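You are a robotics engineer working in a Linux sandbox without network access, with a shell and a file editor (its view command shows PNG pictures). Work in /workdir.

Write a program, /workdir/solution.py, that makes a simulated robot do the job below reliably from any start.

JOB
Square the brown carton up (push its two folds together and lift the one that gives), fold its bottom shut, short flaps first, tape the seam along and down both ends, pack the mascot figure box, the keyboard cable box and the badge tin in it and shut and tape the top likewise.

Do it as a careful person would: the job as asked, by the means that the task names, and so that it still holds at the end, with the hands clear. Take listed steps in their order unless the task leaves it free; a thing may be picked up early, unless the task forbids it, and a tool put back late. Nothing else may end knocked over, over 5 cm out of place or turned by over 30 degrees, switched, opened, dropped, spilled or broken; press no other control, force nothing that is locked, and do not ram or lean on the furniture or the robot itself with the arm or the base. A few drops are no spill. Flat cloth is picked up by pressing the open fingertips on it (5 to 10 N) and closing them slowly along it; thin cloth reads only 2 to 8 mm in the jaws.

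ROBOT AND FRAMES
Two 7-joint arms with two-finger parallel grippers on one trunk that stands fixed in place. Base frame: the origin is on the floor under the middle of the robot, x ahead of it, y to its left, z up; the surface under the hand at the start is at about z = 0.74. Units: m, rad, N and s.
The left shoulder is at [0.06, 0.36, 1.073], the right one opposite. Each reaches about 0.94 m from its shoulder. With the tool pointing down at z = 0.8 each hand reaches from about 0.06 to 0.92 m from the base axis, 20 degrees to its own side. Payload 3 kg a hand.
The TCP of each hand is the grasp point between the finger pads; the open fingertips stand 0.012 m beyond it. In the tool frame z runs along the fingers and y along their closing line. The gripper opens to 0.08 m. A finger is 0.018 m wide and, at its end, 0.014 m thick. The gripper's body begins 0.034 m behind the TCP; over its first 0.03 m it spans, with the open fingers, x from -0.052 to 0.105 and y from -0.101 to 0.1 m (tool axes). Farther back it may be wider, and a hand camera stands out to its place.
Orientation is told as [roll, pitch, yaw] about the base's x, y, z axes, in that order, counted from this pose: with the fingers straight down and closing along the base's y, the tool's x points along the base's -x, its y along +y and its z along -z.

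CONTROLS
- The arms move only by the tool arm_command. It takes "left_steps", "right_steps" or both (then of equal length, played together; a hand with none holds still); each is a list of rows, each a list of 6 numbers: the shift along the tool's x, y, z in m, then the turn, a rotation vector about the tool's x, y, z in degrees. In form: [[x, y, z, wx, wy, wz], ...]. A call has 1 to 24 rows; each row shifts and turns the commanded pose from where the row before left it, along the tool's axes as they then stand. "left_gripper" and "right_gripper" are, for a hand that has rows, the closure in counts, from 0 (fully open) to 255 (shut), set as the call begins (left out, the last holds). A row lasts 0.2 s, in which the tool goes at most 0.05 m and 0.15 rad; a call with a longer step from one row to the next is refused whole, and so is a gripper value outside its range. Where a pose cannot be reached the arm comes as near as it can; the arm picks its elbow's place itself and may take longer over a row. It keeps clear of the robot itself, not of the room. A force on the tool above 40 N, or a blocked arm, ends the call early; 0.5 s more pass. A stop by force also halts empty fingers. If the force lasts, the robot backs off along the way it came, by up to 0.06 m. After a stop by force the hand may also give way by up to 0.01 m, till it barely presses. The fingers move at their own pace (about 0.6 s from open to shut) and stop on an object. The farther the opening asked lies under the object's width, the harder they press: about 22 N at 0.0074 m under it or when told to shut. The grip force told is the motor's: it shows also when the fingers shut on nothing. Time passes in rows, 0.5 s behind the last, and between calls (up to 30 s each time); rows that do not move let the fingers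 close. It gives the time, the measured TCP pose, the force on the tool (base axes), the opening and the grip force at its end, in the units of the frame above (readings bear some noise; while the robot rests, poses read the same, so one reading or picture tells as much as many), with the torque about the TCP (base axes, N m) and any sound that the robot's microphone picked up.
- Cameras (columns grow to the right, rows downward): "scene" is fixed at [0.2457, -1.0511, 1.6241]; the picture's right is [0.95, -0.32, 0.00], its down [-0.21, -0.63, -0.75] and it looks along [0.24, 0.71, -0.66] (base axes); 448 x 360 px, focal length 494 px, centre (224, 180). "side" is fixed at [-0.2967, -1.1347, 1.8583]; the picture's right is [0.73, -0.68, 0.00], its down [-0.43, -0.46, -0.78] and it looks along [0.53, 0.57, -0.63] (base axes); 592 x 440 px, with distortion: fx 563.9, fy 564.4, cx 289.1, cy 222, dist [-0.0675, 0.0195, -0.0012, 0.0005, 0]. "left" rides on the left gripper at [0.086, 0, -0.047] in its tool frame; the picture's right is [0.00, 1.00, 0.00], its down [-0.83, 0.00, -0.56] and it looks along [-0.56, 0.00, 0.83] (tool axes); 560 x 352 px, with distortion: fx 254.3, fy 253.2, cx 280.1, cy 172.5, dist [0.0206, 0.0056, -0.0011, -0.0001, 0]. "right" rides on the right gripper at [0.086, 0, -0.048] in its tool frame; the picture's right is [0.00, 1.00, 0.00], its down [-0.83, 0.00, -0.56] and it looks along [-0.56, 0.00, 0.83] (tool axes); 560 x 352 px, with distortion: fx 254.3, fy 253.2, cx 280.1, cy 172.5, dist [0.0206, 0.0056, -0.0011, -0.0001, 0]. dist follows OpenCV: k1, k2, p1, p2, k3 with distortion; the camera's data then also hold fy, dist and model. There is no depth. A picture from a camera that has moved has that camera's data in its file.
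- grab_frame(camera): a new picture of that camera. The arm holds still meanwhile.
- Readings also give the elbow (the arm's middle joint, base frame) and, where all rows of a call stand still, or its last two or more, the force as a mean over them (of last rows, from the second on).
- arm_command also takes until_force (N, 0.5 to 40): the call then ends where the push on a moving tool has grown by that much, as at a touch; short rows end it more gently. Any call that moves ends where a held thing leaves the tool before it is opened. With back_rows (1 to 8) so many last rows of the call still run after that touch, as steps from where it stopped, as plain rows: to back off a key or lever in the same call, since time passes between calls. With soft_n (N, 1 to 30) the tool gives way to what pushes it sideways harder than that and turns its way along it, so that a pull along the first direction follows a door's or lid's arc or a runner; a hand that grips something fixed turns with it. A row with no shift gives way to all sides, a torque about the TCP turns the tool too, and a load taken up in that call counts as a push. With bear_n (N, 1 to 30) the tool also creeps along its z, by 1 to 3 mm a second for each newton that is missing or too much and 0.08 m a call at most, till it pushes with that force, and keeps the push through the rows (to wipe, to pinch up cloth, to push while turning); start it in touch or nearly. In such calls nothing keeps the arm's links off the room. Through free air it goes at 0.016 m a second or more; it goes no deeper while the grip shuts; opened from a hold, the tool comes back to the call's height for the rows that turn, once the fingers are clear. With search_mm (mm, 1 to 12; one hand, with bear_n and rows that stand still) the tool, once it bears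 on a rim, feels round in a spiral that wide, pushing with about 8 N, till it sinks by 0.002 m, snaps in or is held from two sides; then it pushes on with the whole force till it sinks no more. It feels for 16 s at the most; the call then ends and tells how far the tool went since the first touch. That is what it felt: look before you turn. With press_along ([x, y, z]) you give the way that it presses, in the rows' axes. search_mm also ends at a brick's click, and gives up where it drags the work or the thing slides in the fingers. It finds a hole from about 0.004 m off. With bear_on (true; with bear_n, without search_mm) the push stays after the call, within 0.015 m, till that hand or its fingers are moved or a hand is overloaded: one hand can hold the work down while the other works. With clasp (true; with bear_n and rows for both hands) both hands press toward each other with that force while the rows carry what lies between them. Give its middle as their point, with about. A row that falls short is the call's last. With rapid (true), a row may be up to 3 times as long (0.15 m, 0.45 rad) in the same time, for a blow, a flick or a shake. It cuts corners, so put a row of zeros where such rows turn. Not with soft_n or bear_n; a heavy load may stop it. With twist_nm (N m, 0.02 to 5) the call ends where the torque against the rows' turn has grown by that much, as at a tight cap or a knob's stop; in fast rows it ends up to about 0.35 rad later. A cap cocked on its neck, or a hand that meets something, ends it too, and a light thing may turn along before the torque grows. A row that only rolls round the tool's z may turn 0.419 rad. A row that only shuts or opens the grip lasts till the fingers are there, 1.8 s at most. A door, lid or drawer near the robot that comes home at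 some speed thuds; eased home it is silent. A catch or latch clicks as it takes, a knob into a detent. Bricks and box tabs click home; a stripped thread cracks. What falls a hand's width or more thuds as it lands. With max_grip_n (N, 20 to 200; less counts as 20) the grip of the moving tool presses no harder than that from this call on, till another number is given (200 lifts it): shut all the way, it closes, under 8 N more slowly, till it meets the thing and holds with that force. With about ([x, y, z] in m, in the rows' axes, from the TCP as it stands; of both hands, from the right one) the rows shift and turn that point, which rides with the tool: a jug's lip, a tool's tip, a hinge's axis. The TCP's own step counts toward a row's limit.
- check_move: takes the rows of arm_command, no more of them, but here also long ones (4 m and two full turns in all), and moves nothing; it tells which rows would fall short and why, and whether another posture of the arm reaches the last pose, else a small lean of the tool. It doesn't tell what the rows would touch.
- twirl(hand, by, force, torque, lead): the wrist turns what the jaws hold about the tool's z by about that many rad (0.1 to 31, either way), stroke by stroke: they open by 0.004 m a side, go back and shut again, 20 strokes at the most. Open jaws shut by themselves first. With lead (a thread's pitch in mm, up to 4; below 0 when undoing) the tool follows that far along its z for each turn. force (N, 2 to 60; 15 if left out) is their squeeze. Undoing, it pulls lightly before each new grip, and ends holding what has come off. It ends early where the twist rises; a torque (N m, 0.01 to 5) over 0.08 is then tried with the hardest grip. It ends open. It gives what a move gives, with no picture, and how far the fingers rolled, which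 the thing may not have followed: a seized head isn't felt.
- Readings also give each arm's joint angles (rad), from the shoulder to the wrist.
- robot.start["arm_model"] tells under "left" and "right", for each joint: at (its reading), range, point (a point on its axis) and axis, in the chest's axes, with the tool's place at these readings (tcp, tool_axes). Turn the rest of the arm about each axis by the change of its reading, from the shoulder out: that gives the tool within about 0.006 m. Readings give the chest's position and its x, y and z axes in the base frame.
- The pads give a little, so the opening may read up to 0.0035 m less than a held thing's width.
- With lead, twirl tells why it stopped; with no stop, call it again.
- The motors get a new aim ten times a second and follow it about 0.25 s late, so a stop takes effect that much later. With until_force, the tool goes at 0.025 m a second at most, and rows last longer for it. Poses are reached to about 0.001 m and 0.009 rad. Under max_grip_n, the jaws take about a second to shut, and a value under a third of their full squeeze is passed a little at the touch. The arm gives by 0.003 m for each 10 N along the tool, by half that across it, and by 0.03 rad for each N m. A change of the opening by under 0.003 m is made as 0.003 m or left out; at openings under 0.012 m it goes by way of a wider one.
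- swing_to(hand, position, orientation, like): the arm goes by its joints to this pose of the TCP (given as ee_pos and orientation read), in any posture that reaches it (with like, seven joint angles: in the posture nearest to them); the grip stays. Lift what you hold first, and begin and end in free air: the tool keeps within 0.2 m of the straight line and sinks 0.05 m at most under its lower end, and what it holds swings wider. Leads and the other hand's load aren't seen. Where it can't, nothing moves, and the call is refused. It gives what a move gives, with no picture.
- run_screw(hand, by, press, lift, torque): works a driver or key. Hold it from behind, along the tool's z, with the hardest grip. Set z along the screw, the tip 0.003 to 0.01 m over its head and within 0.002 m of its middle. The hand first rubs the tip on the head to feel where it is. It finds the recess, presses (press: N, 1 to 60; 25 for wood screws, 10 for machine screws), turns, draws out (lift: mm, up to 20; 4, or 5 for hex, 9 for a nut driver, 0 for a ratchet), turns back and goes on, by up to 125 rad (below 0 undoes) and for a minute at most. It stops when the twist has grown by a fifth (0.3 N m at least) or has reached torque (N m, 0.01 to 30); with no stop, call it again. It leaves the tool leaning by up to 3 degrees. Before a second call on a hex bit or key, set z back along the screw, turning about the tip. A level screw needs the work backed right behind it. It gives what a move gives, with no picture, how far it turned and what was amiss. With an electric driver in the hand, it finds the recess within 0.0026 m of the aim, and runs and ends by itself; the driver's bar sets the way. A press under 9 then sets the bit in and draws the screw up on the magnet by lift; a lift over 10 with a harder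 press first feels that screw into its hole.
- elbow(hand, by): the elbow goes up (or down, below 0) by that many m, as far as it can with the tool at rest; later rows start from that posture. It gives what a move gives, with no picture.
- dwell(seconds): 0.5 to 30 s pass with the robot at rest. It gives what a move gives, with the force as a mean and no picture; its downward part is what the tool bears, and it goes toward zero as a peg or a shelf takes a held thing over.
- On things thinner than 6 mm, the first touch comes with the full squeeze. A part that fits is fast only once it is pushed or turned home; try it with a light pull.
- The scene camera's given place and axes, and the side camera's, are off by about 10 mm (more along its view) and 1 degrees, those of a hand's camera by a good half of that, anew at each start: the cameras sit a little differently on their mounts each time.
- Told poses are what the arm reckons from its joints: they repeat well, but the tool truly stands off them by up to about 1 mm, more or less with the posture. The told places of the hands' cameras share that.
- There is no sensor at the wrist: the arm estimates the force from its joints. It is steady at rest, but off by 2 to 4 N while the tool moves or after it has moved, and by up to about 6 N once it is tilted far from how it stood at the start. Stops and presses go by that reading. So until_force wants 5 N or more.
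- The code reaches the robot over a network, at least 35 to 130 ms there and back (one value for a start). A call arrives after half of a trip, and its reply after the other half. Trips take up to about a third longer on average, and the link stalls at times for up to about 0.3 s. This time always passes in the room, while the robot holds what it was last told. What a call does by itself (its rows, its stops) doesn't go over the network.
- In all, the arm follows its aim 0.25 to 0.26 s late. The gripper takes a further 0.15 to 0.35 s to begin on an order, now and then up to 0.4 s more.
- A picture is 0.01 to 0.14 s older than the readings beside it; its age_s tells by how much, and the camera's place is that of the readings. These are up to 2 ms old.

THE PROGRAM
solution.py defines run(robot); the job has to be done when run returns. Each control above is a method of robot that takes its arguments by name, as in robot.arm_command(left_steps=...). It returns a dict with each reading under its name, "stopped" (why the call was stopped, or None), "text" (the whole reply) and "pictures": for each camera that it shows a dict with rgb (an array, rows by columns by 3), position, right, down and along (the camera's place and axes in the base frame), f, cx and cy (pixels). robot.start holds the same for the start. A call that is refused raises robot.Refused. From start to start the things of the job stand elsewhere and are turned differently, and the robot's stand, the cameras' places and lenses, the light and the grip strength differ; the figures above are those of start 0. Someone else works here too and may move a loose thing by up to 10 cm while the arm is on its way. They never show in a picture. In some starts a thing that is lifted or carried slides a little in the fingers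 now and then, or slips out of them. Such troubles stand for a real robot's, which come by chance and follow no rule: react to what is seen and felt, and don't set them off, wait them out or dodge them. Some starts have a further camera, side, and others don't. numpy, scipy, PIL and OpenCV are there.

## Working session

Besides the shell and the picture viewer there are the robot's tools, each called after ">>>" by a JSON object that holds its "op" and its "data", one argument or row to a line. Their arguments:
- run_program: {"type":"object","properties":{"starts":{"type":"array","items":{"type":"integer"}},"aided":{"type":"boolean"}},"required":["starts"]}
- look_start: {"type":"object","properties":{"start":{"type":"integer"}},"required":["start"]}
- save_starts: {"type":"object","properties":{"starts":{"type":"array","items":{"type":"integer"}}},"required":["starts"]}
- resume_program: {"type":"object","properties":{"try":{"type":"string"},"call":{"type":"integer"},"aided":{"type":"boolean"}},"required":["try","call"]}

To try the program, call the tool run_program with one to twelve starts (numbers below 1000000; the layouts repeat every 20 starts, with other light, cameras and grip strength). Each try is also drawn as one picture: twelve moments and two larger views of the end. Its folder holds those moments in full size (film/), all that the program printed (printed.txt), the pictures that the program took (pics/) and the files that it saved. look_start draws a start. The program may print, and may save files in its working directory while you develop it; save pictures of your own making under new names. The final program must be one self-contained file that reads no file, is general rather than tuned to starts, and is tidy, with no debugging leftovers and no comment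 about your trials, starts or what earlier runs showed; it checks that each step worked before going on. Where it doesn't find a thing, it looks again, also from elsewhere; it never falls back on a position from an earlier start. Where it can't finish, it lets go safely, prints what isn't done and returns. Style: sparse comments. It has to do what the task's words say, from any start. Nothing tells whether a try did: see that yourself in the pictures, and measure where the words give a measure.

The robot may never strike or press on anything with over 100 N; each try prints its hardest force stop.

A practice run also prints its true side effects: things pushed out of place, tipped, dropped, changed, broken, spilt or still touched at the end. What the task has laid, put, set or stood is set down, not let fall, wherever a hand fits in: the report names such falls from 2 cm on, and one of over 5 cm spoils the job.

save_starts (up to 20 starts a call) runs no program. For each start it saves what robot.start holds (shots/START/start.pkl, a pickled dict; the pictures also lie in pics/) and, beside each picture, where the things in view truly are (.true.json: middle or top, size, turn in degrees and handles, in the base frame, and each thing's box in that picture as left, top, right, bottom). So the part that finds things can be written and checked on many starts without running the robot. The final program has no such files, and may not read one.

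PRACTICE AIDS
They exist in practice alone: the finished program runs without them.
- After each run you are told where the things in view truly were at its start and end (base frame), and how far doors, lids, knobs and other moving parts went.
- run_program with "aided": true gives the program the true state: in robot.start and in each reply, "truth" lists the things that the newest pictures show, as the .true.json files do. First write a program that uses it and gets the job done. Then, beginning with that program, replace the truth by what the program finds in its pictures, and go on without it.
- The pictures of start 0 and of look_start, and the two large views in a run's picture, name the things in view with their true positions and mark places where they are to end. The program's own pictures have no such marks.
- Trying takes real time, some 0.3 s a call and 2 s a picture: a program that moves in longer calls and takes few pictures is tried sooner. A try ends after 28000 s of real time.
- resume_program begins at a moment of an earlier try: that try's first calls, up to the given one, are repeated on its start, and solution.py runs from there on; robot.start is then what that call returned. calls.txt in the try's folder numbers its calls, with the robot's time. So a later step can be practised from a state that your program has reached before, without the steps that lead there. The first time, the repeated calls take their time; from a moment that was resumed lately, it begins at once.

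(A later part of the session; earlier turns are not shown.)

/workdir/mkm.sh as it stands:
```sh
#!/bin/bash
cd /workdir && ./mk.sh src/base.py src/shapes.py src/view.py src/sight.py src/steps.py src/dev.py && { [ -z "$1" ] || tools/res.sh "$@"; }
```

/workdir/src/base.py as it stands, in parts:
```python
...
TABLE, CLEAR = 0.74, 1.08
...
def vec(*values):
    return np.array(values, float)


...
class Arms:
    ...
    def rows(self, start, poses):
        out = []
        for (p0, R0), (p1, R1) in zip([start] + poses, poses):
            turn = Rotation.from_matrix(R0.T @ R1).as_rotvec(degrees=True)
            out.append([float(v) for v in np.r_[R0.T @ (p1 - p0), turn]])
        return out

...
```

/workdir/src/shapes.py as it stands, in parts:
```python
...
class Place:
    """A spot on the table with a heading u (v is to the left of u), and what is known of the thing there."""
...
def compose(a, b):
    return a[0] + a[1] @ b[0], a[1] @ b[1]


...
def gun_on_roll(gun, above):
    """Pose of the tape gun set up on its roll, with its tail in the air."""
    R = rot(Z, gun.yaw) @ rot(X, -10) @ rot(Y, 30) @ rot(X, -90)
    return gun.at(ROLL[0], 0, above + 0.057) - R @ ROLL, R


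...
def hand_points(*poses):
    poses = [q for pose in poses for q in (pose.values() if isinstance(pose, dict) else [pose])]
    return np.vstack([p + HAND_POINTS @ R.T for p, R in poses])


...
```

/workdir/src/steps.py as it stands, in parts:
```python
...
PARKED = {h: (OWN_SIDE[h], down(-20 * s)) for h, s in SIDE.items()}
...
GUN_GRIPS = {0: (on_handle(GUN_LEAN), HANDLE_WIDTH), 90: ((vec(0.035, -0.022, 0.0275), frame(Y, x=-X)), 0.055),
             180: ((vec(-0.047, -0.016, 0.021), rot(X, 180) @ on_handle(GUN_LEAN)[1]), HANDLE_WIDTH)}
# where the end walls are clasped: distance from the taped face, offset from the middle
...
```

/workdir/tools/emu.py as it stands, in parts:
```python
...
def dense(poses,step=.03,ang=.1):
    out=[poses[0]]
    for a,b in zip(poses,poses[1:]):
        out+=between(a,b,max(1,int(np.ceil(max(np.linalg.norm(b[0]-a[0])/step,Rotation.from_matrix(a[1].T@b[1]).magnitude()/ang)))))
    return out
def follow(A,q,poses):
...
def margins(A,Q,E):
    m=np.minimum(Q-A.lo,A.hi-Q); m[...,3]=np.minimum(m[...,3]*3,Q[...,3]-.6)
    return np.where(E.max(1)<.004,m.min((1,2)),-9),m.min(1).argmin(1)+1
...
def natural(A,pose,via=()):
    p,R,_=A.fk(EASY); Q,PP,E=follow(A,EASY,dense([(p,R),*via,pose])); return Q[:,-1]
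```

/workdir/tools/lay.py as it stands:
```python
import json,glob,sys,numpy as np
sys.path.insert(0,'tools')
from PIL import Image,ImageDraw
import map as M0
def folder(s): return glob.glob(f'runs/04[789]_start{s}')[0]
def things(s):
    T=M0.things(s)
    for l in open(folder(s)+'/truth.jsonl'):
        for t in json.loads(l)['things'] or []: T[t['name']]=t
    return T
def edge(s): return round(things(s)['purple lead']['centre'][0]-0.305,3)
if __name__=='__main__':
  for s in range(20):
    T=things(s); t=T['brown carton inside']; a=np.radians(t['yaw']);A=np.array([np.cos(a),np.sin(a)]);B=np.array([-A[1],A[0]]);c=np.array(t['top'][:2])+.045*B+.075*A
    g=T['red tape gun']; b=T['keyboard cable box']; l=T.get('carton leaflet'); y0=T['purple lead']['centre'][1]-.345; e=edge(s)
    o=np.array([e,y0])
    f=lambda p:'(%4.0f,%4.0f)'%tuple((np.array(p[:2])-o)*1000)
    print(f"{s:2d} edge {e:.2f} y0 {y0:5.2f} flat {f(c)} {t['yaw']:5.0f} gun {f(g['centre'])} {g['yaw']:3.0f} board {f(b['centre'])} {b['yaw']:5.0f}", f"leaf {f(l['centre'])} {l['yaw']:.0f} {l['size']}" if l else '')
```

```bash
cd /workdir && cat tools/s.sh; ls runs/082*/ runs/082*/pics | head -60; cut -c1-250 runs/082*/notes.txt; cat runs/082*/calls.txt | tail -40 | cut -c1-200
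```

```text
#!/bin/bash
grep -vE " (share|ring) " runs/$1*/notes.txt | sed -e 's/ | t=\([0-9]*\) F\[[^]]*\]\(\[[^]]*\]\).* q\[[^]]*\] / t\1 \2 /' -e 's/  */ /g' | cut -c1-170 | head -${2:-20}
runs/082_start31/:
calls.txt
film
film.png
looks.jsonl
notes.txt
pics
printed.txt
rows.jsonl
solution.py
state_tapeB.pkl
truth.jsonl

runs/082_start31/pics:
344_right.json
344_right.png
348_right.json
348_right.png
350_right.json
350_right.png
363_right.json
363_right.png
365_right.json
365_right.png
377_right.json
377_right.png
379_right.json
379_right.png
392_right.json
392_right.png
394_right.json
394_right.png
407_right.json
407_right.png
409_right.json
409_right.png
300 ==== tapeB | t=482 F[ 1.  0. -0.][ 1.  2. -1.] C[0.454, -0.097, 0.866] -91.0 90 backB=44 backT=0 backW=90 frontB=44 frontT=1 leftB=86 leftT=0 leftW=90 rightB=86 rightT=-0 rightW=90 q[ 0.6 -0.   0.1  2.2  0.1  0.7 -0.4] [-0.2  0.2 -0.2  1.8  0.   
306 share 0 0.432 0.196 | t=487 F[ 1. -0. -0.][ 0.  0. -0.] C[0.601, -0.048, 0.866] 123.0 90 backB=90 backT=-1 backW=90 frontB=90 frontT=1 leftB=90 leftT=0 leftW=90 rightB=90 rightT=-0 rightW=90 q[ 0.6 -0.   0.1  2.2  0.1  0.7 -0.4] [-0.2  0.2 -0.2  
306 share 0 0.514 1.000 | t=487 F[ 1. -0. -0.][ 0.  0. -0.] C[0.601, -0.048, 0.866] 123.0 90 backB=90 backT=-1 backW=90 frontB=90 frontT=1 leftB=90 leftT=0 leftW=90 rightB=90 rightT=-0 rightW=90 q[ 0.6 -0.   0.1  2.2  0.1  0.7 -0.4] [-0.2  0.2 -0.2  
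306 share 0 0.572 0.933 | t=487 F[ 1. -0. -0.][ 0.  0. -0.] C[0.601, -0.048, 0.866] 123.0 90 backB=90 backT=-1 backW=90 frontB=90 frontT=1 leftB=90 leftT=0 leftW=90 rightB=90 rightT=-0 rightW=90 q[ 0.6 -0.   0.1  2.2  0.1  0.7 -0.4] [-0.2  0.2 -0.2  
306 share 0 0.301 1.000 | t=487 F[ 1. -0. -0.][ 0.  0. -0.] C[0.601, -0.048, 0.866] 123.0 90 backB=90 backT=-1 backW=90 frontB=90 frontT=1 leftB=90 leftT=0 leftW=90 rightB=90 rightT=-0 rightW=90 q[ 0.6 -0.   0.1  2.2  0.1  0.7 -0.4] [-0.2  0.2 -0.2  
306 share 90 0.471 0.794 | t=487 F[ 1. -0. -0.][ 0.  0. -0.] C[0.601, -0.048, 0.866] 123.0 90 backB=90 backT=-1 backW=90 frontB=90 frontT=1 leftB=90 leftT=0 leftW=90 rightB=90 rightT=-0 rightW=90 q[ 0.6 -0.   0.1  2.2  0.1  0.7 -0.4] [-0.2  0.2 -0.2 
306 share 90 0.384 1.000 | t=487 F[ 1. -0. -0.][ 0.  0. -0.] C[0.601, -0.048, 0.866] 123.0 90 backB=90 backT=-1 backW=90 frontB=90 frontT=1 leftB=90 leftT=0 leftW=90 rightB=90 rightT=-0 rightW=90 q[ 0.6 -0.   0.1  2.2  0.1  0.7 -0.4] [-0.2  0.2 -0.2 
306 share 90 0.563 0.865 | t=487 F[ 1. -0. -0.][ 0.  0. -0.] C[0.601, -0.048, 0.866] 123.0 90 backB=90 backT=-1 backW=90 frontB=90 frontT=1 leftB=90 leftT=0 leftW=90 rightB=90 rightT=-0 rightW=90 q[ 0.6 -0.   0.1  2.2  0.1  0.7 -0.4] [-0.2  0.2 -0.2 
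306 share 180 0.756 1.000 | t=487 F[ 1. -0. -0.][ 0.  0. -0.] C[0.601, -0.048, 0.866] 123.0 90 backB=90 backT=-1 backW=90 frontB=90 frontT=1 leftB=90 leftT=0 leftW=90 rightB=90 rightT=-0 rightW=90 q[ 0.6 -0.   0.1  2.2  0.1  0.7 -0.4] [-0.2  0.2 -0.2
306 share 180 0.451 1.000 | t=487 F[ 1. -0. -0.][ 0.  0. -0.] C[0.601, -0.048, 0.866] 123.0 90 backB=90 backT=-1 backW=90 frontB=90 frontT=1 leftB=90 leftT=0 leftW=90 rightB=90 rightT=-0 rightW=90 q[ 0.6 -0.   0.1  2.2  0.1  0.7 -0.4] [-0.2  0.2 -0.2
306 share 180 0.385 1.000 | t=487 F[ 1. -0. -0.][ 0.  0. -0.] C[0.601, -0.048, 0.866] 123.0 90 backB=90 backT=-1 backW=90 frontB=90 frontT=1 leftB=90 leftT=0 leftW=90 rightB=90 rightT=-0 rightW=90 q[ 0.6 -0.   0.1  2.2  0.1  0.7 -0.4] [-0.2  0.2 -0.2
306 SPOT tape gun (0.618,-0.476,109) err -2,1,0.8 180 0.756 true [0.617, -0.474, 0.768] 152.000 178 | t=487 F[ 1. -0. -0.][ 0.  0. -0.] C[0.601, -0.048, 0.866] 123.0 90 backB=90 backT=-1 backW=90 frontB=90 frontT=1 leftB=90 leftT=0 leftW=90 rightB=90
312 fetch 180 0.047 | t=501 F[ 1. -0.  0.][2. 1. 1.] C[0.601, -0.048, 0.866] 123.0 90 backB=90 backT=-1 backW=90 frontB=90 frontT=1 leftB=90 leftT=0 leftW=90 rightB=90 rightT=-0 rightW=90 q[ 0.6 -0.   0.1  2.2  0.1  0.7 -0.4] [-0.3  0.8  0.   1.5  0.
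320 share 0 0.445 0.224 | t=510 F[ 2. -1.  0.][ 1.  1. -1.] C[0.601, -0.048, 0.866] 123.0 90 backB=90 backT=-1 backW=90 frontB=90 frontT=1 leftB=90 leftT=0 leftW=90 rightB=90 rightT=-0 rightW=90 q[ 0.6 -0.   0.1  2.2  0.1  0.7 -0.4] [-0.1  0.2 -0.3  
320 share 0 0.533 0.929 | t=510 F[ 2. -1.  0.][ 1.  1. -1.] C[0.601, -0.048, 0.866] 123.0 90 backB=90 backT=-1 backW=90 frontB=90 frontT=1 leftB=90 leftT=0 leftW=90 rightB=90 rightT=-0 rightW=90 q[ 0.6 -0.   0.1  2.2  0.1  0.7 -0.4] [-0.1  0.2 -0.3  
320 share 0 0.454 1.000 | t=510 F[ 2. -1.  0.][ 1.  1. -1.] C[0.601, -0.048, 0.866] 123.0 90 backB=90 backT=-1 backW=90 frontB=90 frontT=1 leftB=90 leftT=0 leftW=90 rightB=90 rightT=-0 rightW=90 q[ 0.6 -0.   0.1  2.2  0.1  0.7 -0.4] [-0.1  0.2 -0.3  
320 share 0 0.303 1.000 | t=510 F[ 2. -1.  0.][ 1.  1. -1.] C[0.601, -0.048, 0.866] 123.0 90 backB=90 backT=-1 backW=90 frontB=90 frontT=1 leftB=90 leftT=0 leftW=90 rightB=90 rightT=-0 rightW=90 q[ 0.6 -0.   0.1  2.2  0.1  0.7 -0.4] [-0.1  0.2 -0.3  
320 share 90 0.513 0.800 | t=510 F[ 2. -1.  0.][ 1.  1. -1.] C[0.601, -0.048, 0.866] 123.0 90 backB=90 backT=-1 backW=90 frontB=90 frontT=1 leftB=90 leftT=0 leftW=90 rightB=90 rightT=-0 rightW=90 q[ 0.6 -0.   0.1  2.2  0.1  0.7 -0.4] [-0.1  0.2 -0.3 
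320 share 90 0.381 1.000 | t=510 F[ 2. -1.  0.][ 1.  1. -1.] C[0.601, -0.048, 0.866] 123.0 90 backB=90 backT=-1 backW=90 frontB=90 frontT=1 leftB=90 leftT=0 leftW=90 rightB=90 rightT=-0 rightW=90 q[ 0.6 -0.   0.1  2.2  0.1  0.7 -0.4] [-0.1  0.2 -0.3 
320 share 90 0.592 0.865 | t=510 F[ 2. -1.  0.][ 1.  1. -1.] C[0.601, -0.048, 0.866] 123.0 90 backB=90 backT=-1 backW=90 frontB=90 frontT=1 leftB=90 leftT=0 leftW=90 rightB=90 rightT=-0 rightW=90 q[ 0.6 -0.   0.1  2.2  0.1  0.7 -0.4] [-0.1  0.2 -0.3 
320 share 180 0.782 1.000 | t=510 F[ 2. -1.  0.][ 1.  1. -1.] C[0.601, -0.048, 0.866] 123.0 90 backB=90 backT=-1 backW=90 frontB=90 frontT=1 leftB=90 leftT=0 leftW=90 rightB=90 rightT=-0 rightW=90 q[ 0.6 -0.   0.1  2.2  0.1  0.7 -0.4] [-0.1  0.2 -0.3
320 share 180 0.489 1.000 | t=510 F[ 2. -1.  0.][ 1.  1. -1.] C[0.601, -0.048, 0.866] 123.0 90 backB=90 backT=-1 backW=90 frontB=90 frontT=1 leftB=90 leftT=0 leftW=90 rightB=90 rightT=-0 rightW=90 q[ 0.6 -0.   0.1  2.2  0.1  0.7 -0.4] [-0.1  0.2 -0.3
320 share 180 0.375 1.000 | t=510 F[ 2. -1.  0.][ 1.  1. -1.] C[0.601, -0.048, 0.866] 123.0 90 backB=90 backT=-1 backW=90 frontB=90 frontT=1 leftB=90 leftT=0 leftW=90 rightB=90 rightT=-0 rightW=90 q[ 0.6 -0.   0.1  2.2  0.1  0.7 -0.4] [-0.1  0.2 -0.3
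320 SPOT tape gun (0.616,-0.476,110) err -1,1,1.1 180 0.782 true [0.615, -0.474, 0.768] 152.000 177 | t=510 F[ 2. -1.  0.][ 1.  1. -1.] C[0.601, -0.048, 0.866] 123.0 90 backB=90 backT=-1 backW=90 frontB=90 frontT=1 leftB=90 leftT=0 leftW=90 rightB=90
326 fetch 180 0.047 | t=524 F[ 1. -0. -0.][ 1. -0.  2.] C[0.601, -0.048, 0.866] 123.0 90 backB=90 backT=-1 backW=90 frontB=90 frontT=1 leftB=90 leftT=0 leftW=90 rightB=90 rightT=-0 rightW=90 q[ 0.6 -0.   0.1  2.2  0.1  0.7 -0.4] [-0.3  0.8  0.   1.5 
334 share 0 0.433 0.267 | t=533 F[1. 1. 0.][-1.  1.  1.] C[0.601, -0.048, 0.866] 123.0 90 backB=90 backT=-1 backW=90 frontB=90 frontT=1 leftB=90 leftT=0 leftW=90 rightB=90 rightT=-0 rightW=90 q[ 0.6 -0.   0.1  2.2  0.1  0.7 -0.4] [-0.1  0.2 -0.3  1.9
334 share 0 0.555 1.000 | t=533 F[1. 1. 0.][-1.  1.  1.] C[0.601, -0.048, 0.866] 123.0 90 backB=90 backT=-1 backW=90 frontB=90 frontT=1 leftB=90 leftT=0 leftW=90 rightB=90 rightT=-0 rightW=90 q[ 0.6 -0.   0.1  2.2  0.1  0.7 -0.4] [-0.1  0.2 -0.3  1.9
334 share 0 0.408 1.000 | t=533 F[1. 1. 0.][-1.  1.  1.] C[0.601, -0.048, 0.866] 123.0 90 backB=90 backT=-1 backW=90 frontB=90 frontT=1 leftB=90 leftT=0 leftW=90 rightB=90 rightT=-0 rightW=90 q[ 0.6 -0.   0.1  2.2  0.1  0.7 -0.4] [-0.1  0.2 -0.3  1.9
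334 share 0 0.388 0.733 | t=533 F[1. 1. 0.][-1.  1.  1.] C[0.601, -0.048, 0.866] 123.0 90 backB=90 backT=-1 backW=90 frontB=90 frontT=1 leftB=90 leftT=0 leftW=90 rightB=90 rightT=-0 rightW=90 q[ 0.6 -0.   0.1  2.2  0.1  0.7 -0.4] [-0.1  0.2 -0.3  1.9
334 share 90 0.471 0.667 | t=533 F[1. 1. 0.][-1.  1.  1.] C[0.601, -0.048, 0.866] 123.0 90 backB=90 backT=-1 backW=90 frontB=90 frontT=1 leftB=90 leftT=0 leftW=90 rightB=90 rightT=-0 rightW=90 q[ 0.6 -0.   0.1  2.2  0.1  0.7 -0.4] [-0.1  0.2 -0.3  1.
334 share 90 0.400 1.000 | t=533 F[1. 1. 0.][-1.  1.  1.] C[0.601, -0.048, 0.866] 123.0 90 backB=90 backT=-1 backW=90 frontB=90 frontT=1 leftB=90 leftT=0 leftW=90 rightB=90 rightT=-0 rightW=90 q[ 0.6 -0.   0.1  2.2  0.1  0.7 -0.4] [-0.1  0.2 -0.3  1.
334 share 90 0.558 0.848 | t=533 F[1. 1. 0.][-1.  1.  1.] C[0.601, -0.048, 0.866] 123.0 90 backB=90 backT=-1 backW=90 frontB=90 frontT=1 leftB=90 leftT=0 leftW=90 rightB=90 rightT=-0 rightW=90 q[ 0.6 -0.   0.1  2.2  0.1  0.7 -0.4] [-0.1  0.2 -0.3  1.
334 share 180 0.762 1.000 | t=533 F[1. 1. 0.][-1.  1.  1.] C[0.601, -0.048, 0.866] 123.0 90 backB=90 backT=-1 backW=90 frontB=90 frontT=1 leftB=90 leftT=0 leftW=90 rightB=90 rightT=-0 rightW=90 q[ 0.6 -0.   0.1  2.2  0.1  0.7 -0.4] [-0.1  0.2 -0.3  1
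334 share 180 0.493 1.000 | t=533 F[1. 1. 0.][-1.  1.  1.] C[0.601, -0.048, 0.866] 123.0 90 backB=90 backT=-1 backW=90 frontB=90 frontT=1 leftB=90 leftT=0 leftW=90 rightB=90 rightT=-0 rightW=90 q[ 0.6 -0.   0.1  2.2  0.1  0.7 -0.4] [-0.1  0.2 -0.3  1
334 share 180 0.384 1.000 | t=533 F[1. 1. 0.][-1.  1.  1.] C[0.601, -0.048, 0.866] 123.0 90 backB=90 backT=-1 backW=90 frontB=90 frontT=1 leftB=90 leftT=0 leftW=90 rightB=90 rightT=-0 rightW=90 q[ 0.6 -0.   0.1  2.2  0.1  0.7 -0.4] [-0.1  0.2 -0.3  1
334 SPOT tape gun (0.613,-0.476,109) err -1,2,0.6 180 0.762 true [0.613, -0.474, 0.768] 152.000 177 | t=533 F[1. 1. 0.][-1.  1.  1.] C[0.601, -0.048, 0.866] 123.0 90 backB=90 backT=-1 backW=90 frontB=90 frontT=1 leftB=90 leftT=0 leftW=90 rightB=90 ri
340 fetch 180 0.047 | t=546 F[1. 1. 0.][ 3. -0.  1.] C[0.601, -0.048, 0.866] 123.0 90 backB=90 backT=-1 backW=90 frontB=90 frontT=1 leftB=90 leftT=0 leftW=90 rightB=90 rightT=-0 rightW=90 q[ 0.6 -0.   0.1  2.2  0.1  0.7 -0.4] [-0.3  0.8  0.   1.5  0.
348 share 0 0.433 0.199 | t=555 F[1. 2. 0.][-1.  0. -1.] C[0.601, -0.048, 0.866] 123.0 90 backB=90 backT=-1 backW=90 frontB=90 frontT=1 leftB=90 leftT=0 leftW=90 rightB=90 rightT=-0 rightW=90 q[ 0.6 -0.   0.1  2.2  0.1  0.7 -0.4] [-0.1  0.2 -0.3  1.9
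348 share 0 0.551 1.000 | t=555 F[1. 2. 0.][-1.  0. -1.] C[0.601, -0.048, 0.866] 123.0 90 backB=90 backT=-1 backW=90 frontB=90 frontT=1 leftB=90 leftT=0 leftW=90 rightB=90 rightT=-0 rightW=90 q[ 0.6 -0.   0.1  2.2  0.1  0.7 -0.4] [-0.1  0.2 -0.3  1.9
348 share 0 0.416 1.000 | t=555 F[1. 2. 0.][-1.  0. -1.] C[0.601, -0.048, 0.866] 123.0 90 backB=90 backT=-1 backW=90 frontB=90 frontT=1 leftB=90 leftT=0 leftW=90 rightB=90 rightT=-0 rightW=90 q[ 0.6 -0.   0.1  2.2  0.1  0.7 -0.4] [-0.1  0.2 -0.3  1.9
348 share 0 0.402 0.701 | t=555 F[1. 2. 0.][-1.  0. -1.] C[0.601, -0.048, 0.866] 123.0 90 backB=90 backT=-1 backW=90 frontB=90 frontT=1 leftB=90 leftT=0 leftW=90 rightB=90 rightT=-0 rightW=90 q[ 0.6 -0.   0.1  2.2  0.1  0.7 -0.4] [-0.1  0.2 -0.3  1.9
348 share 90 0.532 0.800 | t=555 F[1. 2. 0.][-1.  0. -1.] C[0.601, -0.048, 0.866] 123.0 90 backB=90 backT=-1 backW=90 frontB=90 frontT=1 leftB=90 leftT=0 leftW=90 rightB=90 rightT=-0 rightW=90 q[ 0.6 -0.   0.1  2.2  0.1  0.7 -0.4] [-0.1  0.2 -0.3  1.
348 share 90 0.406 1.000 | t=555 F[1. 2. 0.][-1.  0. -1.] C[0.601, -0.048, 0.866] 123.0 90 backB=90 backT=-1 backW=90 frontB=90 frontT=1 leftB=90 leftT=0 leftW=90 rightB=90 rightT=-0 rightW=90 q[ 0.6 -0.   0.1  2.2  0.1  0.7 -0.4] [-0.1  0.2 -0.3  1.
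348 share 90 0.557 0.800 | t=555 F[1. 2. 0.][-1.  0. -1.] C[0.601, -0.048, 0.866] 123.0 90 backB=90 backT=-1 backW=90 frontB=90 frontT=1 leftB=90 leftT=0 leftW=90 rightB=90 rightT=-0 rightW=90 q[ 0.6 -0.   0.1  2.2  0.1  0.7 -0.4] [-0.1  0.2 -0.3  1.
348 share 180 0.762 1.000 | t=555 F[1. 2. 0.][-1.  0. -1.] C[0.601, -0.048, 0.866] 123.0 90 backB=90 backT=-1 backW=90 frontB=90 frontT=1 leftB=90 leftT=0 leftW=90 rightB=90 rightT=-0 rightW=90 q[ 0.6 -0.   0.1  2.2  0.1  0.7 -0.4] [-0.1  0.2 -0.3  1
348 share 180 0.525 1.000 | t=555 F[1. 2. 0.][-1.  0. -1.] C[0.601, -0.048, 0.866] 123.0 90 backB=90 backT=-1 backW=90 frontB=90 frontT=1 leftB=90 leftT=0 leftW=90 rightB=90 rightT=-0 rightW=90 q[ 0.6 -0.   0.1  2.2  0.1  0.7 -0.4] [-0.1  0.2 -0.3  1
348 share 180 0.416 1.000 | t=555 F[1. 2. 0.][-1.  0. -1.] C[0.601, -0.048, 0.866] 123.0 90 backB=90 backT=-1 backW=90 frontB=90 frontT=1 leftB=90 leftT=0 leftW=90 rightB=90 rightT=-0 rightW=90 q[ 0.6 -0.   0.1  2.2  0.1  0.7 -0.4] [-0.1  0.2 -0.3  1
348 SPOT tape gun (0.612,-0.476,110) err -2,1,1.0 180 0.762 true [0.611, -0.474, 0.768] 152.000 177 | t=555 F[1. 2. 0.][-1.  0. -1.] C[0.601, -0.048, 0.866] 123.0 90 backB=90 backT=-1 backW=90 frontB=90 frontT=1 leftB=90 leftT=0 leftW=90 rightB=90 ri
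354 fetch 180 0.047 | t=569 F[2. 2. 0.][1. 1. 1.] C[0.601, -0.048, 0.866] 123.0 90 backB=90 backT=-1 backW=90 frontB=90 frontT=1 leftB=90 leftT=0 leftW=90 rightB=90 rightT=-0 rightW=90 q[ 0.6 -0.   0.1  2.2  0.1  0.7 -0.4] [-0.3  0.8  0.   1.5  0.1  
362 share 0 0.429 0.200 | t=577 F[ 1.  1. -1.][1. 1. 0.] C[0.601, -0.048, 0.866] 123.0 90 backB=90 backT=-1 backW=90 frontB=90 frontT=1 leftB=90 leftT=0 leftW=90 rightB=90 rightT=-0 rightW=90 q[ 0.6 -0.   0.1  2.2  0.1  0.7 -0.4] [-0.1  0.2 -0.3  1.9
362 share 0 0.553 0.938 | t=577 F[ 1.  1. -1.][1. 1. 0.] C[0.601, -0.048, 0.866] 123.0 90 backB=90 backT=-1 backW=90 frontB=90 frontT=1 leftB=90 leftT=0 leftW=90 rightB=90 rightT=-0 rightW=90 q[ 0.6 -0.   0.1  2.2  0.1  0.7 -0.4] [-0.1  0.2 -0.3  1.9
362 share 0 0.450 1.000 | t=577 F[ 1.  1. -1.][1. 1. 0.] C[0.601, -0.048, 0.866] 123.0 90 backB=90 backT=-1 backW=90 frontB=90 frontT=1 leftB=90 leftT=0 leftW=90 rightB=90 rightT=-0 rightW=90 q[ 0.6 -0.   0.1  2.2  0.1  0.7 -0.4] [-0.1  0.2 -0.3  1.9
362 share 0 0.265 1.000 | t=577 F[ 1.  1. -1.][1. 1. 0.] C[0.601, -0.048, 0.866] 123.0 90 backB=90 backT=-1 backW=90 frontB=90 frontT=1 leftB=90 leftT=0 leftW=90 rightB=90 rightT=-0 rightW=90 q[ 0.6 -0.   0.1  2.2  0.1  0.7 -0.4] [-0.1  0.2 -0.3  1.9
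362 share 90 0.574 0.800 | t=577 F[ 1.  1. -1.][1. 1. 0.] C[0.601, -0.048, 0.866] 123.0 90 backB=90 backT=-1 backW=90 frontB=90 frontT=1 leftB=90 leftT=0 leftW=90 rightB=90 rightT=-0 rightW=90 q[ 0.6 -0.   0.1  2.2  0.1  0.7 -0.4] [-0.1  0.2 -0.3  1.
362 share 90 0.422 1.000 | t=577 F[ 1.  1. -1.][1. 1. 0.] C[0.601, -0.048, 0.866] 123.0 90 backB=90 backT=-1 backW=90 frontB=90 frontT=1 leftB=90 leftT=0 leftW=90 rightB=90 rightT=-0 rightW=90 q[ 0.6 -0.   0.1  2.2  0.1  0.7 -0.4] [-0.1  0.2 -0.3  1.
362 share 90 0.550 0.837 | t=577 F[ 1.  1. -1.][1. 1. 0.] C[0.601, -0.048, 0.866] 123.0 90 backB=90 backT=-1 backW=90 frontB=90 frontT=1 leftB=90 leftT=0 leftW=90 rightB=90 rightT=-0 rightW=90 q[ 0.6 -0.   0.1  2.2  0.1  0.7 -0.4] [-0.1  0.2 -0.3  1.
362 share 180 0.758 1.000 | t=577 F[ 1.  1. -1.][1. 1. 0.] C[0.601, -0.048, 0.866] 123.0 90 backB=90 backT=-1 backW=90 frontB=90 frontT=1 leftB=90 leftT=0 leftW=90 rightB=90 rightT=-0 rightW=90 q[ 0.6 -0.   0.1  2.2  0.1  0.7 -0.4] [-0.1  0.2 -0.3  1
362 share 180 0.481 1.000 | t=577 F[ 1.  1. -1.][1. 1. 0.] C[0.601, -0.048, 0.866] 123.0 90 backB=90 backT=-1 backW=90 frontB=90 frontT=1 leftB=90 leftT=0 leftW=90 rightB=90 rightT=-0 rightW=90 q[ 0.6 -0.   0.1  2.2  0.1  0.7 -0.4] [-0.1  0.2 -0.3  1
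362 share 180 0.398 1.000 | t=577 F[ 1.  1. -1.][1. 1. 0.] C[0.601, -0.048, 0.866] 123.0 90 backB=90 backT=-1 backW=90 frontB=90 frontT=1 leftB=90 leftT=0 leftW=90 rightB=90 rightT=-0 rightW=90 q[ 0.6 -0.   0.1  2.2  0.1  0.7 -0.4] [-0.1  0.2 -0.3  1
362 SPOT tape gun (0.610,-0.476,110) err -1,2,0.3 180 0.758 true [0.61, -0.474, 0.768] 153.000 177 | t=577 F[ 1.  1. -1.][1. 1. 0.] C[0.601, -0.048, 0.866] 123.0 90 backB=90 backT=-1 backW=90 frontB=90 frontT=1 leftB=90 leftT=0 leftW=90 rightB=90 rig
368 fetch 180 0.047 | t=591 F[ 3.  1. -0.][ 2. -0.  1.] C[0.601, -0.048, 0.866] 123.0 90 backB=90 backT=-1 backW=90 frontB=90 frontT=1 leftB=90 leftT=0 leftW=90 rightB=90 rightT=-0 rightW=90 q[ 0.6 -0.   0.1  2.2  0.1  0.7 -0.4] [-0.3  0.8  0.   1.6 
331 531.1 s arm_command
332 531.1 s grab_frame
333 532.8 s arm_command
334 532.8 s grab_frame
335 536.5 s arm_command
336 537.2 s arm_command
337 539.4 s swing_to
338 541.0 s arm_command
339 544.2 s arm_command
340 546.4 s arm_command
341 547.4 s arm_command
342 548.6 s arm_command
343 550.4 s arm_command
344 552.4 s swing_to
345 553.4 s arm_command
346 553.5 s grab_frame
347 555.1 s arm_command
348 555.2 s grab_frame
349 558.7 s arm_command
350 559.5 s arm_command
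351 561.7 s swing_to
352 563.2 s arm_command
353 566.4 s arm_command
354 568.7 s arm_command
355 569.7 s arm_command
356 570.9 s arm_command
357 572.6 s arm_command
358 574.6 s swing_to
359 575.6 s arm_command
360 575.7 s grab_frame
361 577.4 s arm_command
362 577.5 s grab_frame
363 580.7 s arm_command
364 581.5 s arm_command
365 583.6 s swing_to
366 585.2 s arm_command
367 588.4 s arm_command
368 590.8 s arm_command
369 591.8 s arm_command
370 592.9 s arm_command
```

```bash
cd /workdir && python3 - <<'E'
import json
for l in open('runs/082_start31/rows.jsonl'):
    r=json.loads(l)
    if 308<=r[0]<=314: print(r[0], r[1], {k:(len(v) if k.endswith('steps') else v) for k,v in r[2].items()}, round(r[5],1), [round(x,2) for x in r[4]['right']])
E
ls runs/082_start31/film | head -30
```

```text
308 arm_command {'right_steps': 1} 0.8 [-0.17, 0.17, -0.2, 1.79, 0.02, 1.41, -0.81]
309 swing_to {'hand': 'right', 'position': [0.6527405712649232, -0.5113598234238994, 1.08], 'like': [-0.25001315697678383, 0.2, 0.0, 2.2, 0.0, 0.9, 0.22534100931477463], 'orientation': [0.0, 0.45378560551852587, -0.4753541662915587]} 2.1 [-0.29, 0.52, 0.01, 1.27, 0.08, 1.79, 0.2]
310 arm_command {'right_steps': 5} 1.6 [-0.28, 0.66, 0.01, 1.52, 0.08, 1.41, 0.16]
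311 arm_command {'right_steps': 4, 'until_force': 15} 3.1 [-0.28, 0.76, 0.0, 1.53, 0.09, 1.3, 0.15]
312 arm_command {'right_steps': 11, 'until_force': 10} 2.3 [-0.28, 0.81, 0.01, 1.52, 0.09, 1.25, 0.15]
313 arm_command {'right_steps': 2, 'right_gripper': 105} 1.0 [-0.28, 0.81, 0.01, 1.52, 0.09, 1.25, 0.15]
314 arm_command {'right_steps': 3} 1.2 [-0.28, 0.8, 0.0, 1.41, 0.09, 1.37, 0.15]
00_482s.png
01_482s.png
02_507s.png
03_507s.png
04_507s.png
05_536s.png
06_536s.png
07_566s.png
08_566s.png
09_566s.png
10_593s.png
11_593s.png
```

View /workdir/runs/082_start31/pics/348_right.png

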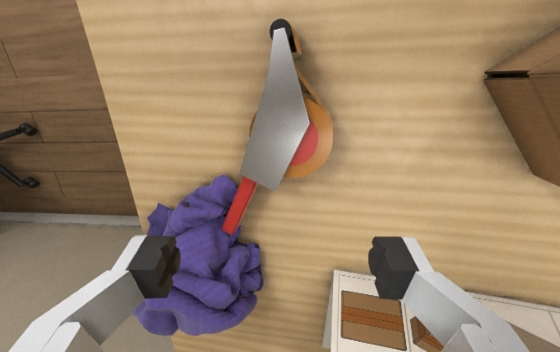

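```bash
cd /workdir && sed -i 's/vec(-0.047, -0.016, 0.021)/vec(-0.058, -0.016, 0.022)/' src/steps.py && ./mkm.sh 079_start31 tapeB tapeB; echo 'AT = 300; AFTER = "J.gun_out = True; J.gun = Place(.618, -.476, 109); Job.tape = lambda s, end: s.look_at_gun(); Job.attempt = lambda s, n, step: step() or 1"' >> solution.py
```

```text
079_start31 call 127
```

>>> {"op": "resume_program", "data": {
  "try": "079_start31",
  "call": 300,
  "aided": true
}}

```text
start 31: the program crashed; ended at 510 s after 16 calls; force stops 0; side effects: prize tape gun is still touched; picture: runs/083_start31/film.png
truly, at the start (base frame, m): brown carton middle [0.544, -0.07, 0.742], turned -32.0 degrees; mascot figure box middle [0.696, 0.164, 0.767], turned -92.0 degrees; brown carton inside top [0.52, -0.107, 0.818], turned -32.0 degrees; keyboard cable box middle [0.602, 0.173, 0.762], turned -96.0 degrees; badge tin middle [0.507, 0.182, 0.761], turned -96.0 degrees; prize board middle [0.602, 0.173, 0.743], turned -96.0 degrees; purple lead middle [0.705, 0.395, 0.743]; brown carton left bottom flap middle [0.473, -0.125, 0.748], turned to 0.0 degrees (shut 90.0, open 0.0); brown carton front bottom flap middle [0.496, -0.145, 0.742], turned to 0.0 degrees (shut 90.0, open 0.0); brown carton left wall middle [0.519, -0.054, 0.748], turned to 2.0 degrees (shut 90.0, open 0.0); brown carton back bottom flap middle [0.623, -0.225, 0.751], turned to 0.0 degrees (shut 90.0, open 0.0); blue lead middle [0.784, 0.395, 0.743]; brown carton back wall middle [0.671, -0.15, 0.751], turned to 178.0 degrees (shut 90.0, open 0.0); brown carton left top flap middle [0.564, 0.018, 0.748], turned to 0.0 degrees (shut 90.0, open 0.0); purple plug middle [0.684, 0.534, 0.745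], turned 0.0 degrees; brown carton right bottom flap middle [0.651, -0.238, 0.744], turned to -0.0 degrees (shut 90.0, open 0.0)
truly, at the end (base frame, m): brown carton middle [0.601, -0.048, 0.866], turned 123.0 degrees; mascot figure box middle [0.696, 0.164, 0.767], turned -92.0 degrees; brown carton inside top [0.536, -0.09, 0.911], turned 123.0 degrees; keyboard cable box middle [0.602, 0.173, 0.762], turned -96.0 degrees; badge tin middle [0.507, 0.182, 0.761], turned -96.0 degrees; red tape gun middle [0.606, -0.401, 1.052], turned 33.0 degrees; brown carton right bottom flap middle [0.499, -0.033, 0.913], turned to 90.0 degrees (shut 90.0, open 0.0); brown carton front bottom flap middle [0.569, -0.069, 0.917], turned to 90.3 degrees (shut 90.0, open 0.0); brown carton back bottom flap middle [0.504, -0.111, 0.917], turned to 90.3 degrees (shut 90.0, open 0.0); brown carton right wall middle [0.478, -0.001, 0.866], turned to 89.9 degrees (shut 90.0, open 0.0); brown carton left bottom flap middle [0.574, -0.148, 0.913], turned to 90.0 degrees (shut 90.0, open 0.0); brown carton back wall middle [0.472, -0.132, 0.866], turned to 90.1 degrees (shut 90.0, open 0.0); brown carton right top flap middle [0.478, -0.001, 0.782], turned to -0.0 degrees (shut 90.0, open 0.0); brown carton left wall middle [0.595, -0.18, 0.866], turned to 89.9 degrees (shut 90.0, open 0.0); brown carton front top flap middle [0.6, -0.049, 0.778], turned to 0.6 degrees (shut 90.0, open 0.0); brown carton back top flap middle [0.472, -0.132, 0.778], turned to -0.6 degrees (shut 90.0, open 0.0)
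truly, parts that move: brown carton left bottom flap turns from 90 (shut) to 0 (open) degrees: 0 at the start, 0 to 90 on the way, 90 at the end; brown carton front bottom flap turns from 90 (shut) to 0 (open) degrees: 0 at the start, 0 to 90.3 on the way, 90.3 at the end; brown carton left wall turns from 90 (shut) to 0 (open) degrees: 2 at the start, 2 to 89.9 on the way, 89.9 at the end; brown carton back bottom flap turns from 90 (shut) to 0 (open) degrees: 0 at the start, 0 to 90.3 on the way, 90.3 at the end; brown carton back wall turns from 90 (shut) to 0 (open) degrees: 178 at the start, 90.1 to 178 on the way, 90.1 at the end; brown carton left top flap turns from 90 (shut) to 0 (open) degrees: 0 at the start, 0 to 0 on the way, 0 at the end; brown carton right bottom flap turns from 90 (shut) to 0 (open) degrees: -0 at the start, -0 to 90 on the way, 90 at the end; brown carton right wall turns from 90 (shut) to 0 (open) degrees: 89.9 at the start, 89.9 to 89.9 on the way, 89.9 at the end
Traceback (most recent call last):
  File "solution.py", line 132, in call
    reply = getattr(self.robot, name)(**args)
Refused: it found no way there; nothing moved

The above exception was the direct cause of the following exception:

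Traceback (most recent call last):
  File "solution.py", line 201, in swing
    reply = self.call('swing_to', hand=hand, position=pose[0].tolist(), like=[float(v) for v in like],
  File "solution.py", line 1713, in _dev_call
    o = _call(self, name, **args); _take(o, name, self.n, self.width(args['camera']) if 'camera' in args else 0)
  File "solution.py", line 134, in call
    raise Trouble(str(refusal)) from refusal
<run_path>.Trouble: it found no way there; nothing moved

During handling of the above exception, another exception occurred:

Traceback (most recent call last):
  File "solution.py", line 1783, in run
    if not J.attempt(name, step): return print('NOT DONE', tag)
           ~~~~~~~~~^^^^^^^^^^^^
  File "<string>", line 1, in <lambda>
  File "<string>", line 1, in <lambda>
  File "solution.py", line 1344, in look_at_gun
    self.fetch_gun()
    ~~~~~~~~~~~~~~^^
  File "solution.py", line 1365, in fetch_gun
    come_down(goals[gun.tipped], None if gun.tipped else GUN_WRIST)
    ~~~~~~~~~^^^^^^^^^^^^^^^^^^^^^^^^^^^^^^^^^^^^^^^^^^^^^^^^^^^^^^
  File "solution.py", line 1355, in come_down
    arms.travel(wrist, right=above)
    ~~~~~~~~~~~^^^^^^^^^^^^^^^^^^^^
  File "solution.py", line 216, in travel
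    self.swing(h, above, wrist)
    ~~~~~~~~~~^^^^^^^^^^^^^^^^^
  File "solution.py", line 205, in swing
    return self.move(**{hand: pose})
           ~~~~~~~~~^^^^^^^^^^^^^^^^
  File "solution.py", line 164, in move
    raise Trouble(why)
<run_path>.Trouble: right hand out of reach, approached as far as the arm can
```

```bash
cd /workdir && tools/s.sh 083; cat tools/emu.py | head -70; cat tools/env.py
```

```text
300 ==== tapeB t482 [ 1. 2. -1.] [-0.2 0.2 -0.2 1.8 0. 1.4 -0.8]
306 SPOT tape gun (0.618,-0.476,109) err -2,1,0.7 180 0.760 true [0.617, -0.474, 0.768] 152.000 178 t487 [ 0. 0. -1.] [-0.2 0.2 -0.2 1.9 0. 1.3 -0.8]
313 fetch 180 0.022 t503 [ 1. -2. 1.] [-0.3 0.9 0. 1.4 0.1 1.3 0.1]
315 REFUSED right t505 [ 2. -0. -5.] [-0.3 0.6 -0. 1.2 0.1 1.8 0.2]
316 STOP None ['right hand out of reach, approached as far as the arm canrow 18 (row 18: joint 7 at its end (1 is at the shoulder); short by 0.003 m and 0.07 rad)'] t510 
exec(open('tools/env.py').read())
def spinv(ax,a):
    K=np.array([[0,-ax[2],ax[1]],[ax[2],0,-ax[0]],[-ax[1],ax[0],0]]); return np.eye(3)+np.sin(a)[:,None,None]*K+(1-np.cos(a))[:,None,None]*(K@K)
def jacv(A,q):
    n=len(q); R=np.tile(np.eye(3),(n,1,1)); t=np.zeros((n,3)); P=[];W=[]
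    for i in range(7):
        p=R@A.pt[i]+t; W.append(R@A.ax[i]); P.append(p); R=R@spinv(A.ax[i],q[:,i]-A.at[i]); t=p-R@A.pt[i]
    tcp=R@A.tcp+t; W=np.stack(W,1); P=np.stack(P,1)
    return np.concatenate([np.cross(W,tcp[:,None]-P),W],2).transpose(0,2,1),tcp,R@A.R,P
def dense(poses,step=.03,ang=.1):
    out=[poses[0]]
    for a,b in zip(poses,poses[1:]):
        out+=between(a,b,max(1,int(np.ceil(max(np.linalg.norm(b[0]-a[0])/step,Rotation.from_matrix(a[1].T@b[1]).magnitude()/ang)))))
    return out
def follow(A,q,poses):
    q=np.atleast_2d(q).copy(); Q=[];PP=[];E=[]
    for p,R in poses:
        for it in range(5):
            J,tcp,Rq,P=jacv(A,q); e=np.concatenate([p-tcp,Rotation.from_matrix(R@Rq.transpose(0,2,1)).as_rotvec()],1)
            Ji=J.transpose(0,2,1)@np.linalg.inv(J@J.transpose(0,2,1)+1e-5*np.eye(6)); dq=(Ji@e[...,None])[...,0]
            push=np.maximum(0,A.lo+.3-q)-np.maximum(0,q-A.hi+.3); push[:,3]=0
            if it>=2 and (it==4 or not push.any()) and np.abs(e).max()<1e-3: break
            if it<3:
                nl=push-(Ji@(J@push[...,None]))[...,0]; dq+=nl*np.minimum(.6,.05/(np.linalg.norm(nl,axis=1,keepdims=True)+1e-9))
            q+=dq*np.minimum(1,.3/(np.abs(dq).max(1,keepdims=True)+1e-9))
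        Q.append(q.copy()); PP.append(np.concatenate([P,tcp[:,None]],1)); E.append(np.linalg.norm(e,axis=1))
    return np.stack(Q,1),np.stack(PP,1),np.stack(E,1)
def margins(A,Q,E):
    m=np.minimum(Q-A.lo,A.hi-Q); m[...,3]=np.minimum(m[...,3]*3,Q[...,3]-.6)
    return np.where(E.max(1)<.004,m.min((1,2)),-9),m.min(1).argmin(1)+1
def hold(roller,f,phi,ug,beta,cam):
    u,v=-cos(phi)*Z-sin(phi)*f,sin(phi)*Z-cos(phi)*f; w=np.cross(u,v)
    return roller+(ug-.1415)*u+.033*v,frame(sin(beta)*u-cos(beta)*w,y=v*cam)
def tpath(b,end,ug,beta,cam,d=1):
    K=[(-.16,.05,-20),(-.14,-.055,-44),(-.116,-.055,-44),(-.116,0,-40),(-.105,.01,-25),(-.07,.01,-10),(.04,.01,15),(.1,.01,40),(.116,0,52),(.116,-.078,52),(.116,-.078,36),(.15,-.07,36),(.15,.04,15)]
    return dense([hold(b.at(s*d,0,RIM[end]+.006+h),b.u*d,f,ug,beta,cam) for s,h,f in K])
def balls(A,q):
    """sphere centres (n,k,3) and radii of an arm"""
    J,tcp,R,P=jacv(A,q); z=R[:,:,2]; out=[];rad=[]
    def seg(a,b,r,n):
        for k in np.linspace(0,1,n): out.append(a+(b-a)*k); rad.append(r)
    seg(P[:,1],P[:,2],.07,5); seg(P[:,3],P[:,3],.075,1); a5=J[:,3:,4]; seg(P[:,3],P[:,4]-.25*a5,.065,3); seg(P[:,4]-.2*a5,P[:,4],.06,4)
    a6=J[:,3:,5]; seg(P[:,4]-.04*a6,P[:,4]+.05*a6,.055,2)
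    seg(tcp-.26*z,tcp-.13*z,.05,4); seg(tcp-.067*z-.075*R[:,:,1],tcp-.067*z+.075*R[:,:,1],.036,5); seg(tcp-.058*z+.09*R[:,:,0],tcp,.022,1)
    return np.stack(out,1),np.array(rad)
def between_arms(ql,qr):
    a,ra=balls(ARM['left'],ql); b,rb=balls(ARM['right'],qr)
    d=np.linalg.norm(a[:,:,None]-b[:,None],axis=3)-ra[:,None]-rb
    return d.min((1,2))
def to_body(A,q):
    a,r=balls(A,q); a,r=a[:,8:],r[8:]; d=[]
    for c,rr,top in (((.06,.36),.075,1.1),((.06,-.36),.075,1.1),((-.18,0),.025,1.7)):
        d.append(np.hypot(np.hypot(a[...,0]-c[0],a[...,1]-c[1]),np.maximum(a[...,2]-top,0))-rr-r)
    return np.min(d,0).min(1)
EASY=vec(0,0,0,2.2,0,1,0)
def natural(A,pose,via=()):
    p,R,_=A.fk(EASY); Q,PP,E=follow(A,EASY,dense([(p,R),*via,pose])); return Q[:,-1]
import sys,pickle,json,glob; sys.path.insert(0,'tools')
exec(open('src/base.py').read()+open('src/shapes.py').read()+open('src/view.py').read()+open('src/sight.py').read()+open('src/steps.py').read()); Rot=Rotation
exec(open('exp/kin.py').read()); np.set_printoptions(precision=2,suppress=True,linewidth=170)
ST=pickle.load(open('shots/15/start.pkl','rb')); ARM={h:Arm(ST,h) for h in HANDS}
```

```bash
cd /workdir && cat > /tmp/e.py <<'E'
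exec(open('tools/emu.py').read())
A=ARM['right']; print(A.lo,A.hi)
hold=GUN_GRIPS[180][0]
import itertools
exec(open('tools/lay.py').read())
G=[things(s)['red tape gun'] for s in range(20)]
print([(g['centre'][:2],g['yaw']) for g in G])
for turn in (0,-20,-40,-60):
  out=[]
  for g in G[:20:2]:
    home=Place(*g['centre'][:2],g['yaw'])
    goal=compose(gun_on_roll(Place(home.x,home.y,turn),0),hold)
    above=(vec(*goal[0][:2],CLEAR),goal[1])
    q=natural(A,PARKED['right'])
    Q,PP,E=follow(A,q,dense([PARKED['right'],above,goal]))
    m,j=margins(A,Q,E); out.append(f'{m[0]:.2f}/{j[0]}')
  print(turn,out,Q[0,-1])
E
python3 /tmp/e.py
```

```text
[-2.86 -1.73 -2.86  0.1  -2.86 -0.58 -3.65] [2.86 1.73 2.86 3.04 2.86 3.12 2.08]
 0 edge 0.35 y0 -0.05 flat ( 165,-200)   -90 gun ( 185,-475)  10 board ( 111, 150)   170 
 1 edge 0.40 y0  0.05 flat ( 124,-163)  -106 gun ( 216,-461)  13 board ( 304, 146)    91 
 2 edge 0.25 y0  0.05 flat ( 165,-200)   -90 gun ( 184,-459)  17 board ( 166,  82)    84 leaf ( 537,-198) -80 [0.42, 0.193, 0.265]
 3 edge 0.35 y0  0.00 flat ( 170,-186)   -69 gun ( 206,-464)   6 board ( 164, 120)   -88 
 4 edge 0.25 y0  0.00 flat ( 163,-191)   -87 gun ( 180,-448)   7 board ( 167, 137)   -87 leaf ( 504,-210) -92 [0.42, 0.193, 0.265]
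 5 edge 0.25 y0  0.00 flat ( 179,-209)  -101 gun ( 220,-485)   4 board ( 126, 168)  -162 leaf ( 515,-214) -87 [0.42, 0.193, 0.265]
 6 edge 0.40 y0 -0.05 flat ( 134,-206)  -114 gun ( 209,-474)   9 board ( 240, 118)   -94 
 7 edge 0.30 y0 -0.10 flat ( 227,-174)   -78 gun ( 225,-441)  18 board ( 188, 136)   -94 
 8 edge 0.30 y0  0.00 flat ( 129,-192)   -76 gun ( 213,-494)   0 board ( 273, 130)   -84 leaf ( 505,-258) -87 [0.42, 0.193, 0.265]
 9 edge 0.30 y0 -0.05 flat ( 129,-207)  -105 gun ( 226,-475)   4 board ( 194, 115)   -91 
10 edge 0.35 y0  0.10 flat ( 132,-200)  -104 gun ( 210,-475)  10 board ( 143, 181)    12 
11 edge 0.40 y0  0.05 flat ( 207,-159)   -32 gun ( 166,-464)  11 board ( 202, 123)   -96 
12 edge 0.25 y0 -0.05 flat ( 164,-185)   -94 gun ( 180,-477)   8 board ( 159, 124)   -77 leaf ( 528,-203) -73 [0.42, 0.193, 0.265]
13 edge 0.35 y0  0.05 flat ( 193,-198)   -97 gun ( 197,-476)   9 board ( 131, 160)     0 
14 edge 0.40 y0  0.00 flat ( 134,-217)  -102 gun ( 216,-475)   7 board ( 171, 120)  -102 
15 edge 0.25 y0 -0.05 flat ( 222,-119)    -6 gun ( 180,-440)  -1 board ( 169, 185)     7 leaf ( 526,-224) -106 [0.42, 0.193, 0.265]
16 edge 0.30 y0  0.10 flat ( 204,-196)   -76 gun ( 184,-460)  15 board ( 272, 102)    84 leaf ( 542,-231) -77 [0.42, 0.193, 0.265]
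17 edge 0.35 y0  0.00 flat ( 138,-216)   -92 gun ( 204,-497)   1 board ( 191, 144)  -179 
18 edge 0.35 y0  0.05 flat ( 125,-195)   -83 gun ( 179,-453)   8 board ( 128, 171)  -174 leaf ( 480,-311) -86 [0.42, 0.193, 0.265]
19 edge 0.35 y0  0.00 flat ( 128,-161)   -90 gun ( 183,-457)  10 board ( 129, 203)   -21 
[([0.535, -0.525], 10.0), ([0.616, -0.411], 13.0), ([0.434, -0.409], 17.0), ([0.556, -0.464], 6.0), ([0.43, -0.448], 7.0), ([0.47, -0.485], 4.0), ([0.609, -0.524], 9.0), ([0.525, -0.541], 18.0), ([0.513, -0.494], 0.0), ([0.526, -0.525], 4.0), ([0.56, -0.375], 10.0), ([0.566, -0.414], 11.0), ([0.43, -0.527], 8.0), ([0.547, -0.426], 9.0), ([0.616, -0.475], 7.0), ([0.43, -0.49], -1.0), ([0.484, -0.36], 15.0), ([0.554, -0.497], 1.0), ([0.529, -0.403], 8.0), ([0.533, -0.457], 10.0)]Traceback (most recent call last):
  File "/tmp/e.py", line 14, in <module>
    q=natural(A,PARKED['right'])
  File "<string>", line 57, in natural
AttributeError: 'numpy.ndarray' object has no attribute 'fk'
```

```bash
cd /workdir && cat > /tmp/e.py <<'E'
exec(open('tools/emu.py').read())
A=ARM['right']
hold=GUN_GRIPS[180][0]
G=[([0.535, -0.525], 10.0), ([0.616, -0.411], 13.0), ([0.434, -0.409], 17.0), ([0.609, -0.524], 9.0), ([0.56, -0.375], 10.0),  ([0.43, -0.527], 8.0), ([0.484, -0.36], 15.0)]
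for turn in (10,0,-20,-40,-60):
  out=[]
  for c,y in G:
    home=Place(*c,y)
    goal=compose(gun_on_roll(Place(home.x,home.y,turn),0),hold)
    above=(vec(*goal[0][:2],CLEAR),goal[1])
    q=natural(A,PARKED['right'])
    Q,PP,E=follow(A,q,dense([PARKED['right'],above,goal]))
    m,j=margins(A,Q,E); out.append(f'{m[0]:.2f}/{j[0]}')
  print(turn,out,Q[0,-1],goal[1][:,2],goal[1][:,0], hand_points(goal)[:,2].min())
E
python3 /tmp/e.py
```

```text
10 ['0.38/7', '0.27/7', '0.51/7', '0.27/7', '0.38/7', '0.49/7', '0.48/7'] [ 1.22 -1.12 -1.91  2.69  0.06  0.57 -3.17] [ 0.23  0.9  -0.37] [ 0.86 -0.37 -0.37] 0.7865071084333626
0 ['0.45/7', '0.33/7', '0.41/4', '0.31/7', '0.48/7', '0.53/2', '0.48/4'] [ 1.17 -1.19 -1.93  2.79  0.01  0.33 -3.09] [ 0.38  0.85 -0.37] [ 0.78 -0.51 -0.37] 0.7865071084333626
-20 ['0.47/2', '0.38/2', '-0.25/4', '0.49/7', '0.37/2', '0.42/2', '-0.05/4'] [ 1.21 -1.31 -2.05  2.95 -0.21 -0.22 -2.88] [ 0.65  0.67 -0.37] [ 0.56 -0.75 -0.37] 0.7865071084333626
-40 ['0.33/6', '-0.05/6', '-0.67/4', '0.30/6', '-0.21/6', '-0.09/4', '-0.32/6'] [ 1.51 -1.41 -2.15  2.98 -0.25 -0.89 -2.73] [ 0.84  0.4  -0.37] [ 0.27 -0.89 -0.37] 0.7865071084333626
-60 ['-0.29/6', '-0.69/6', '-1.20/6', '-0.27/6', '-0.83/6', '-0.38/4', '-1.05/6'] [-0.23  0.79  0.25  2.83 -0.08 -1.62 -1.39] [ 0.92  0.09 -0.37] [-0.05 -0.93 -0.37] 0.7865071084333626
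```

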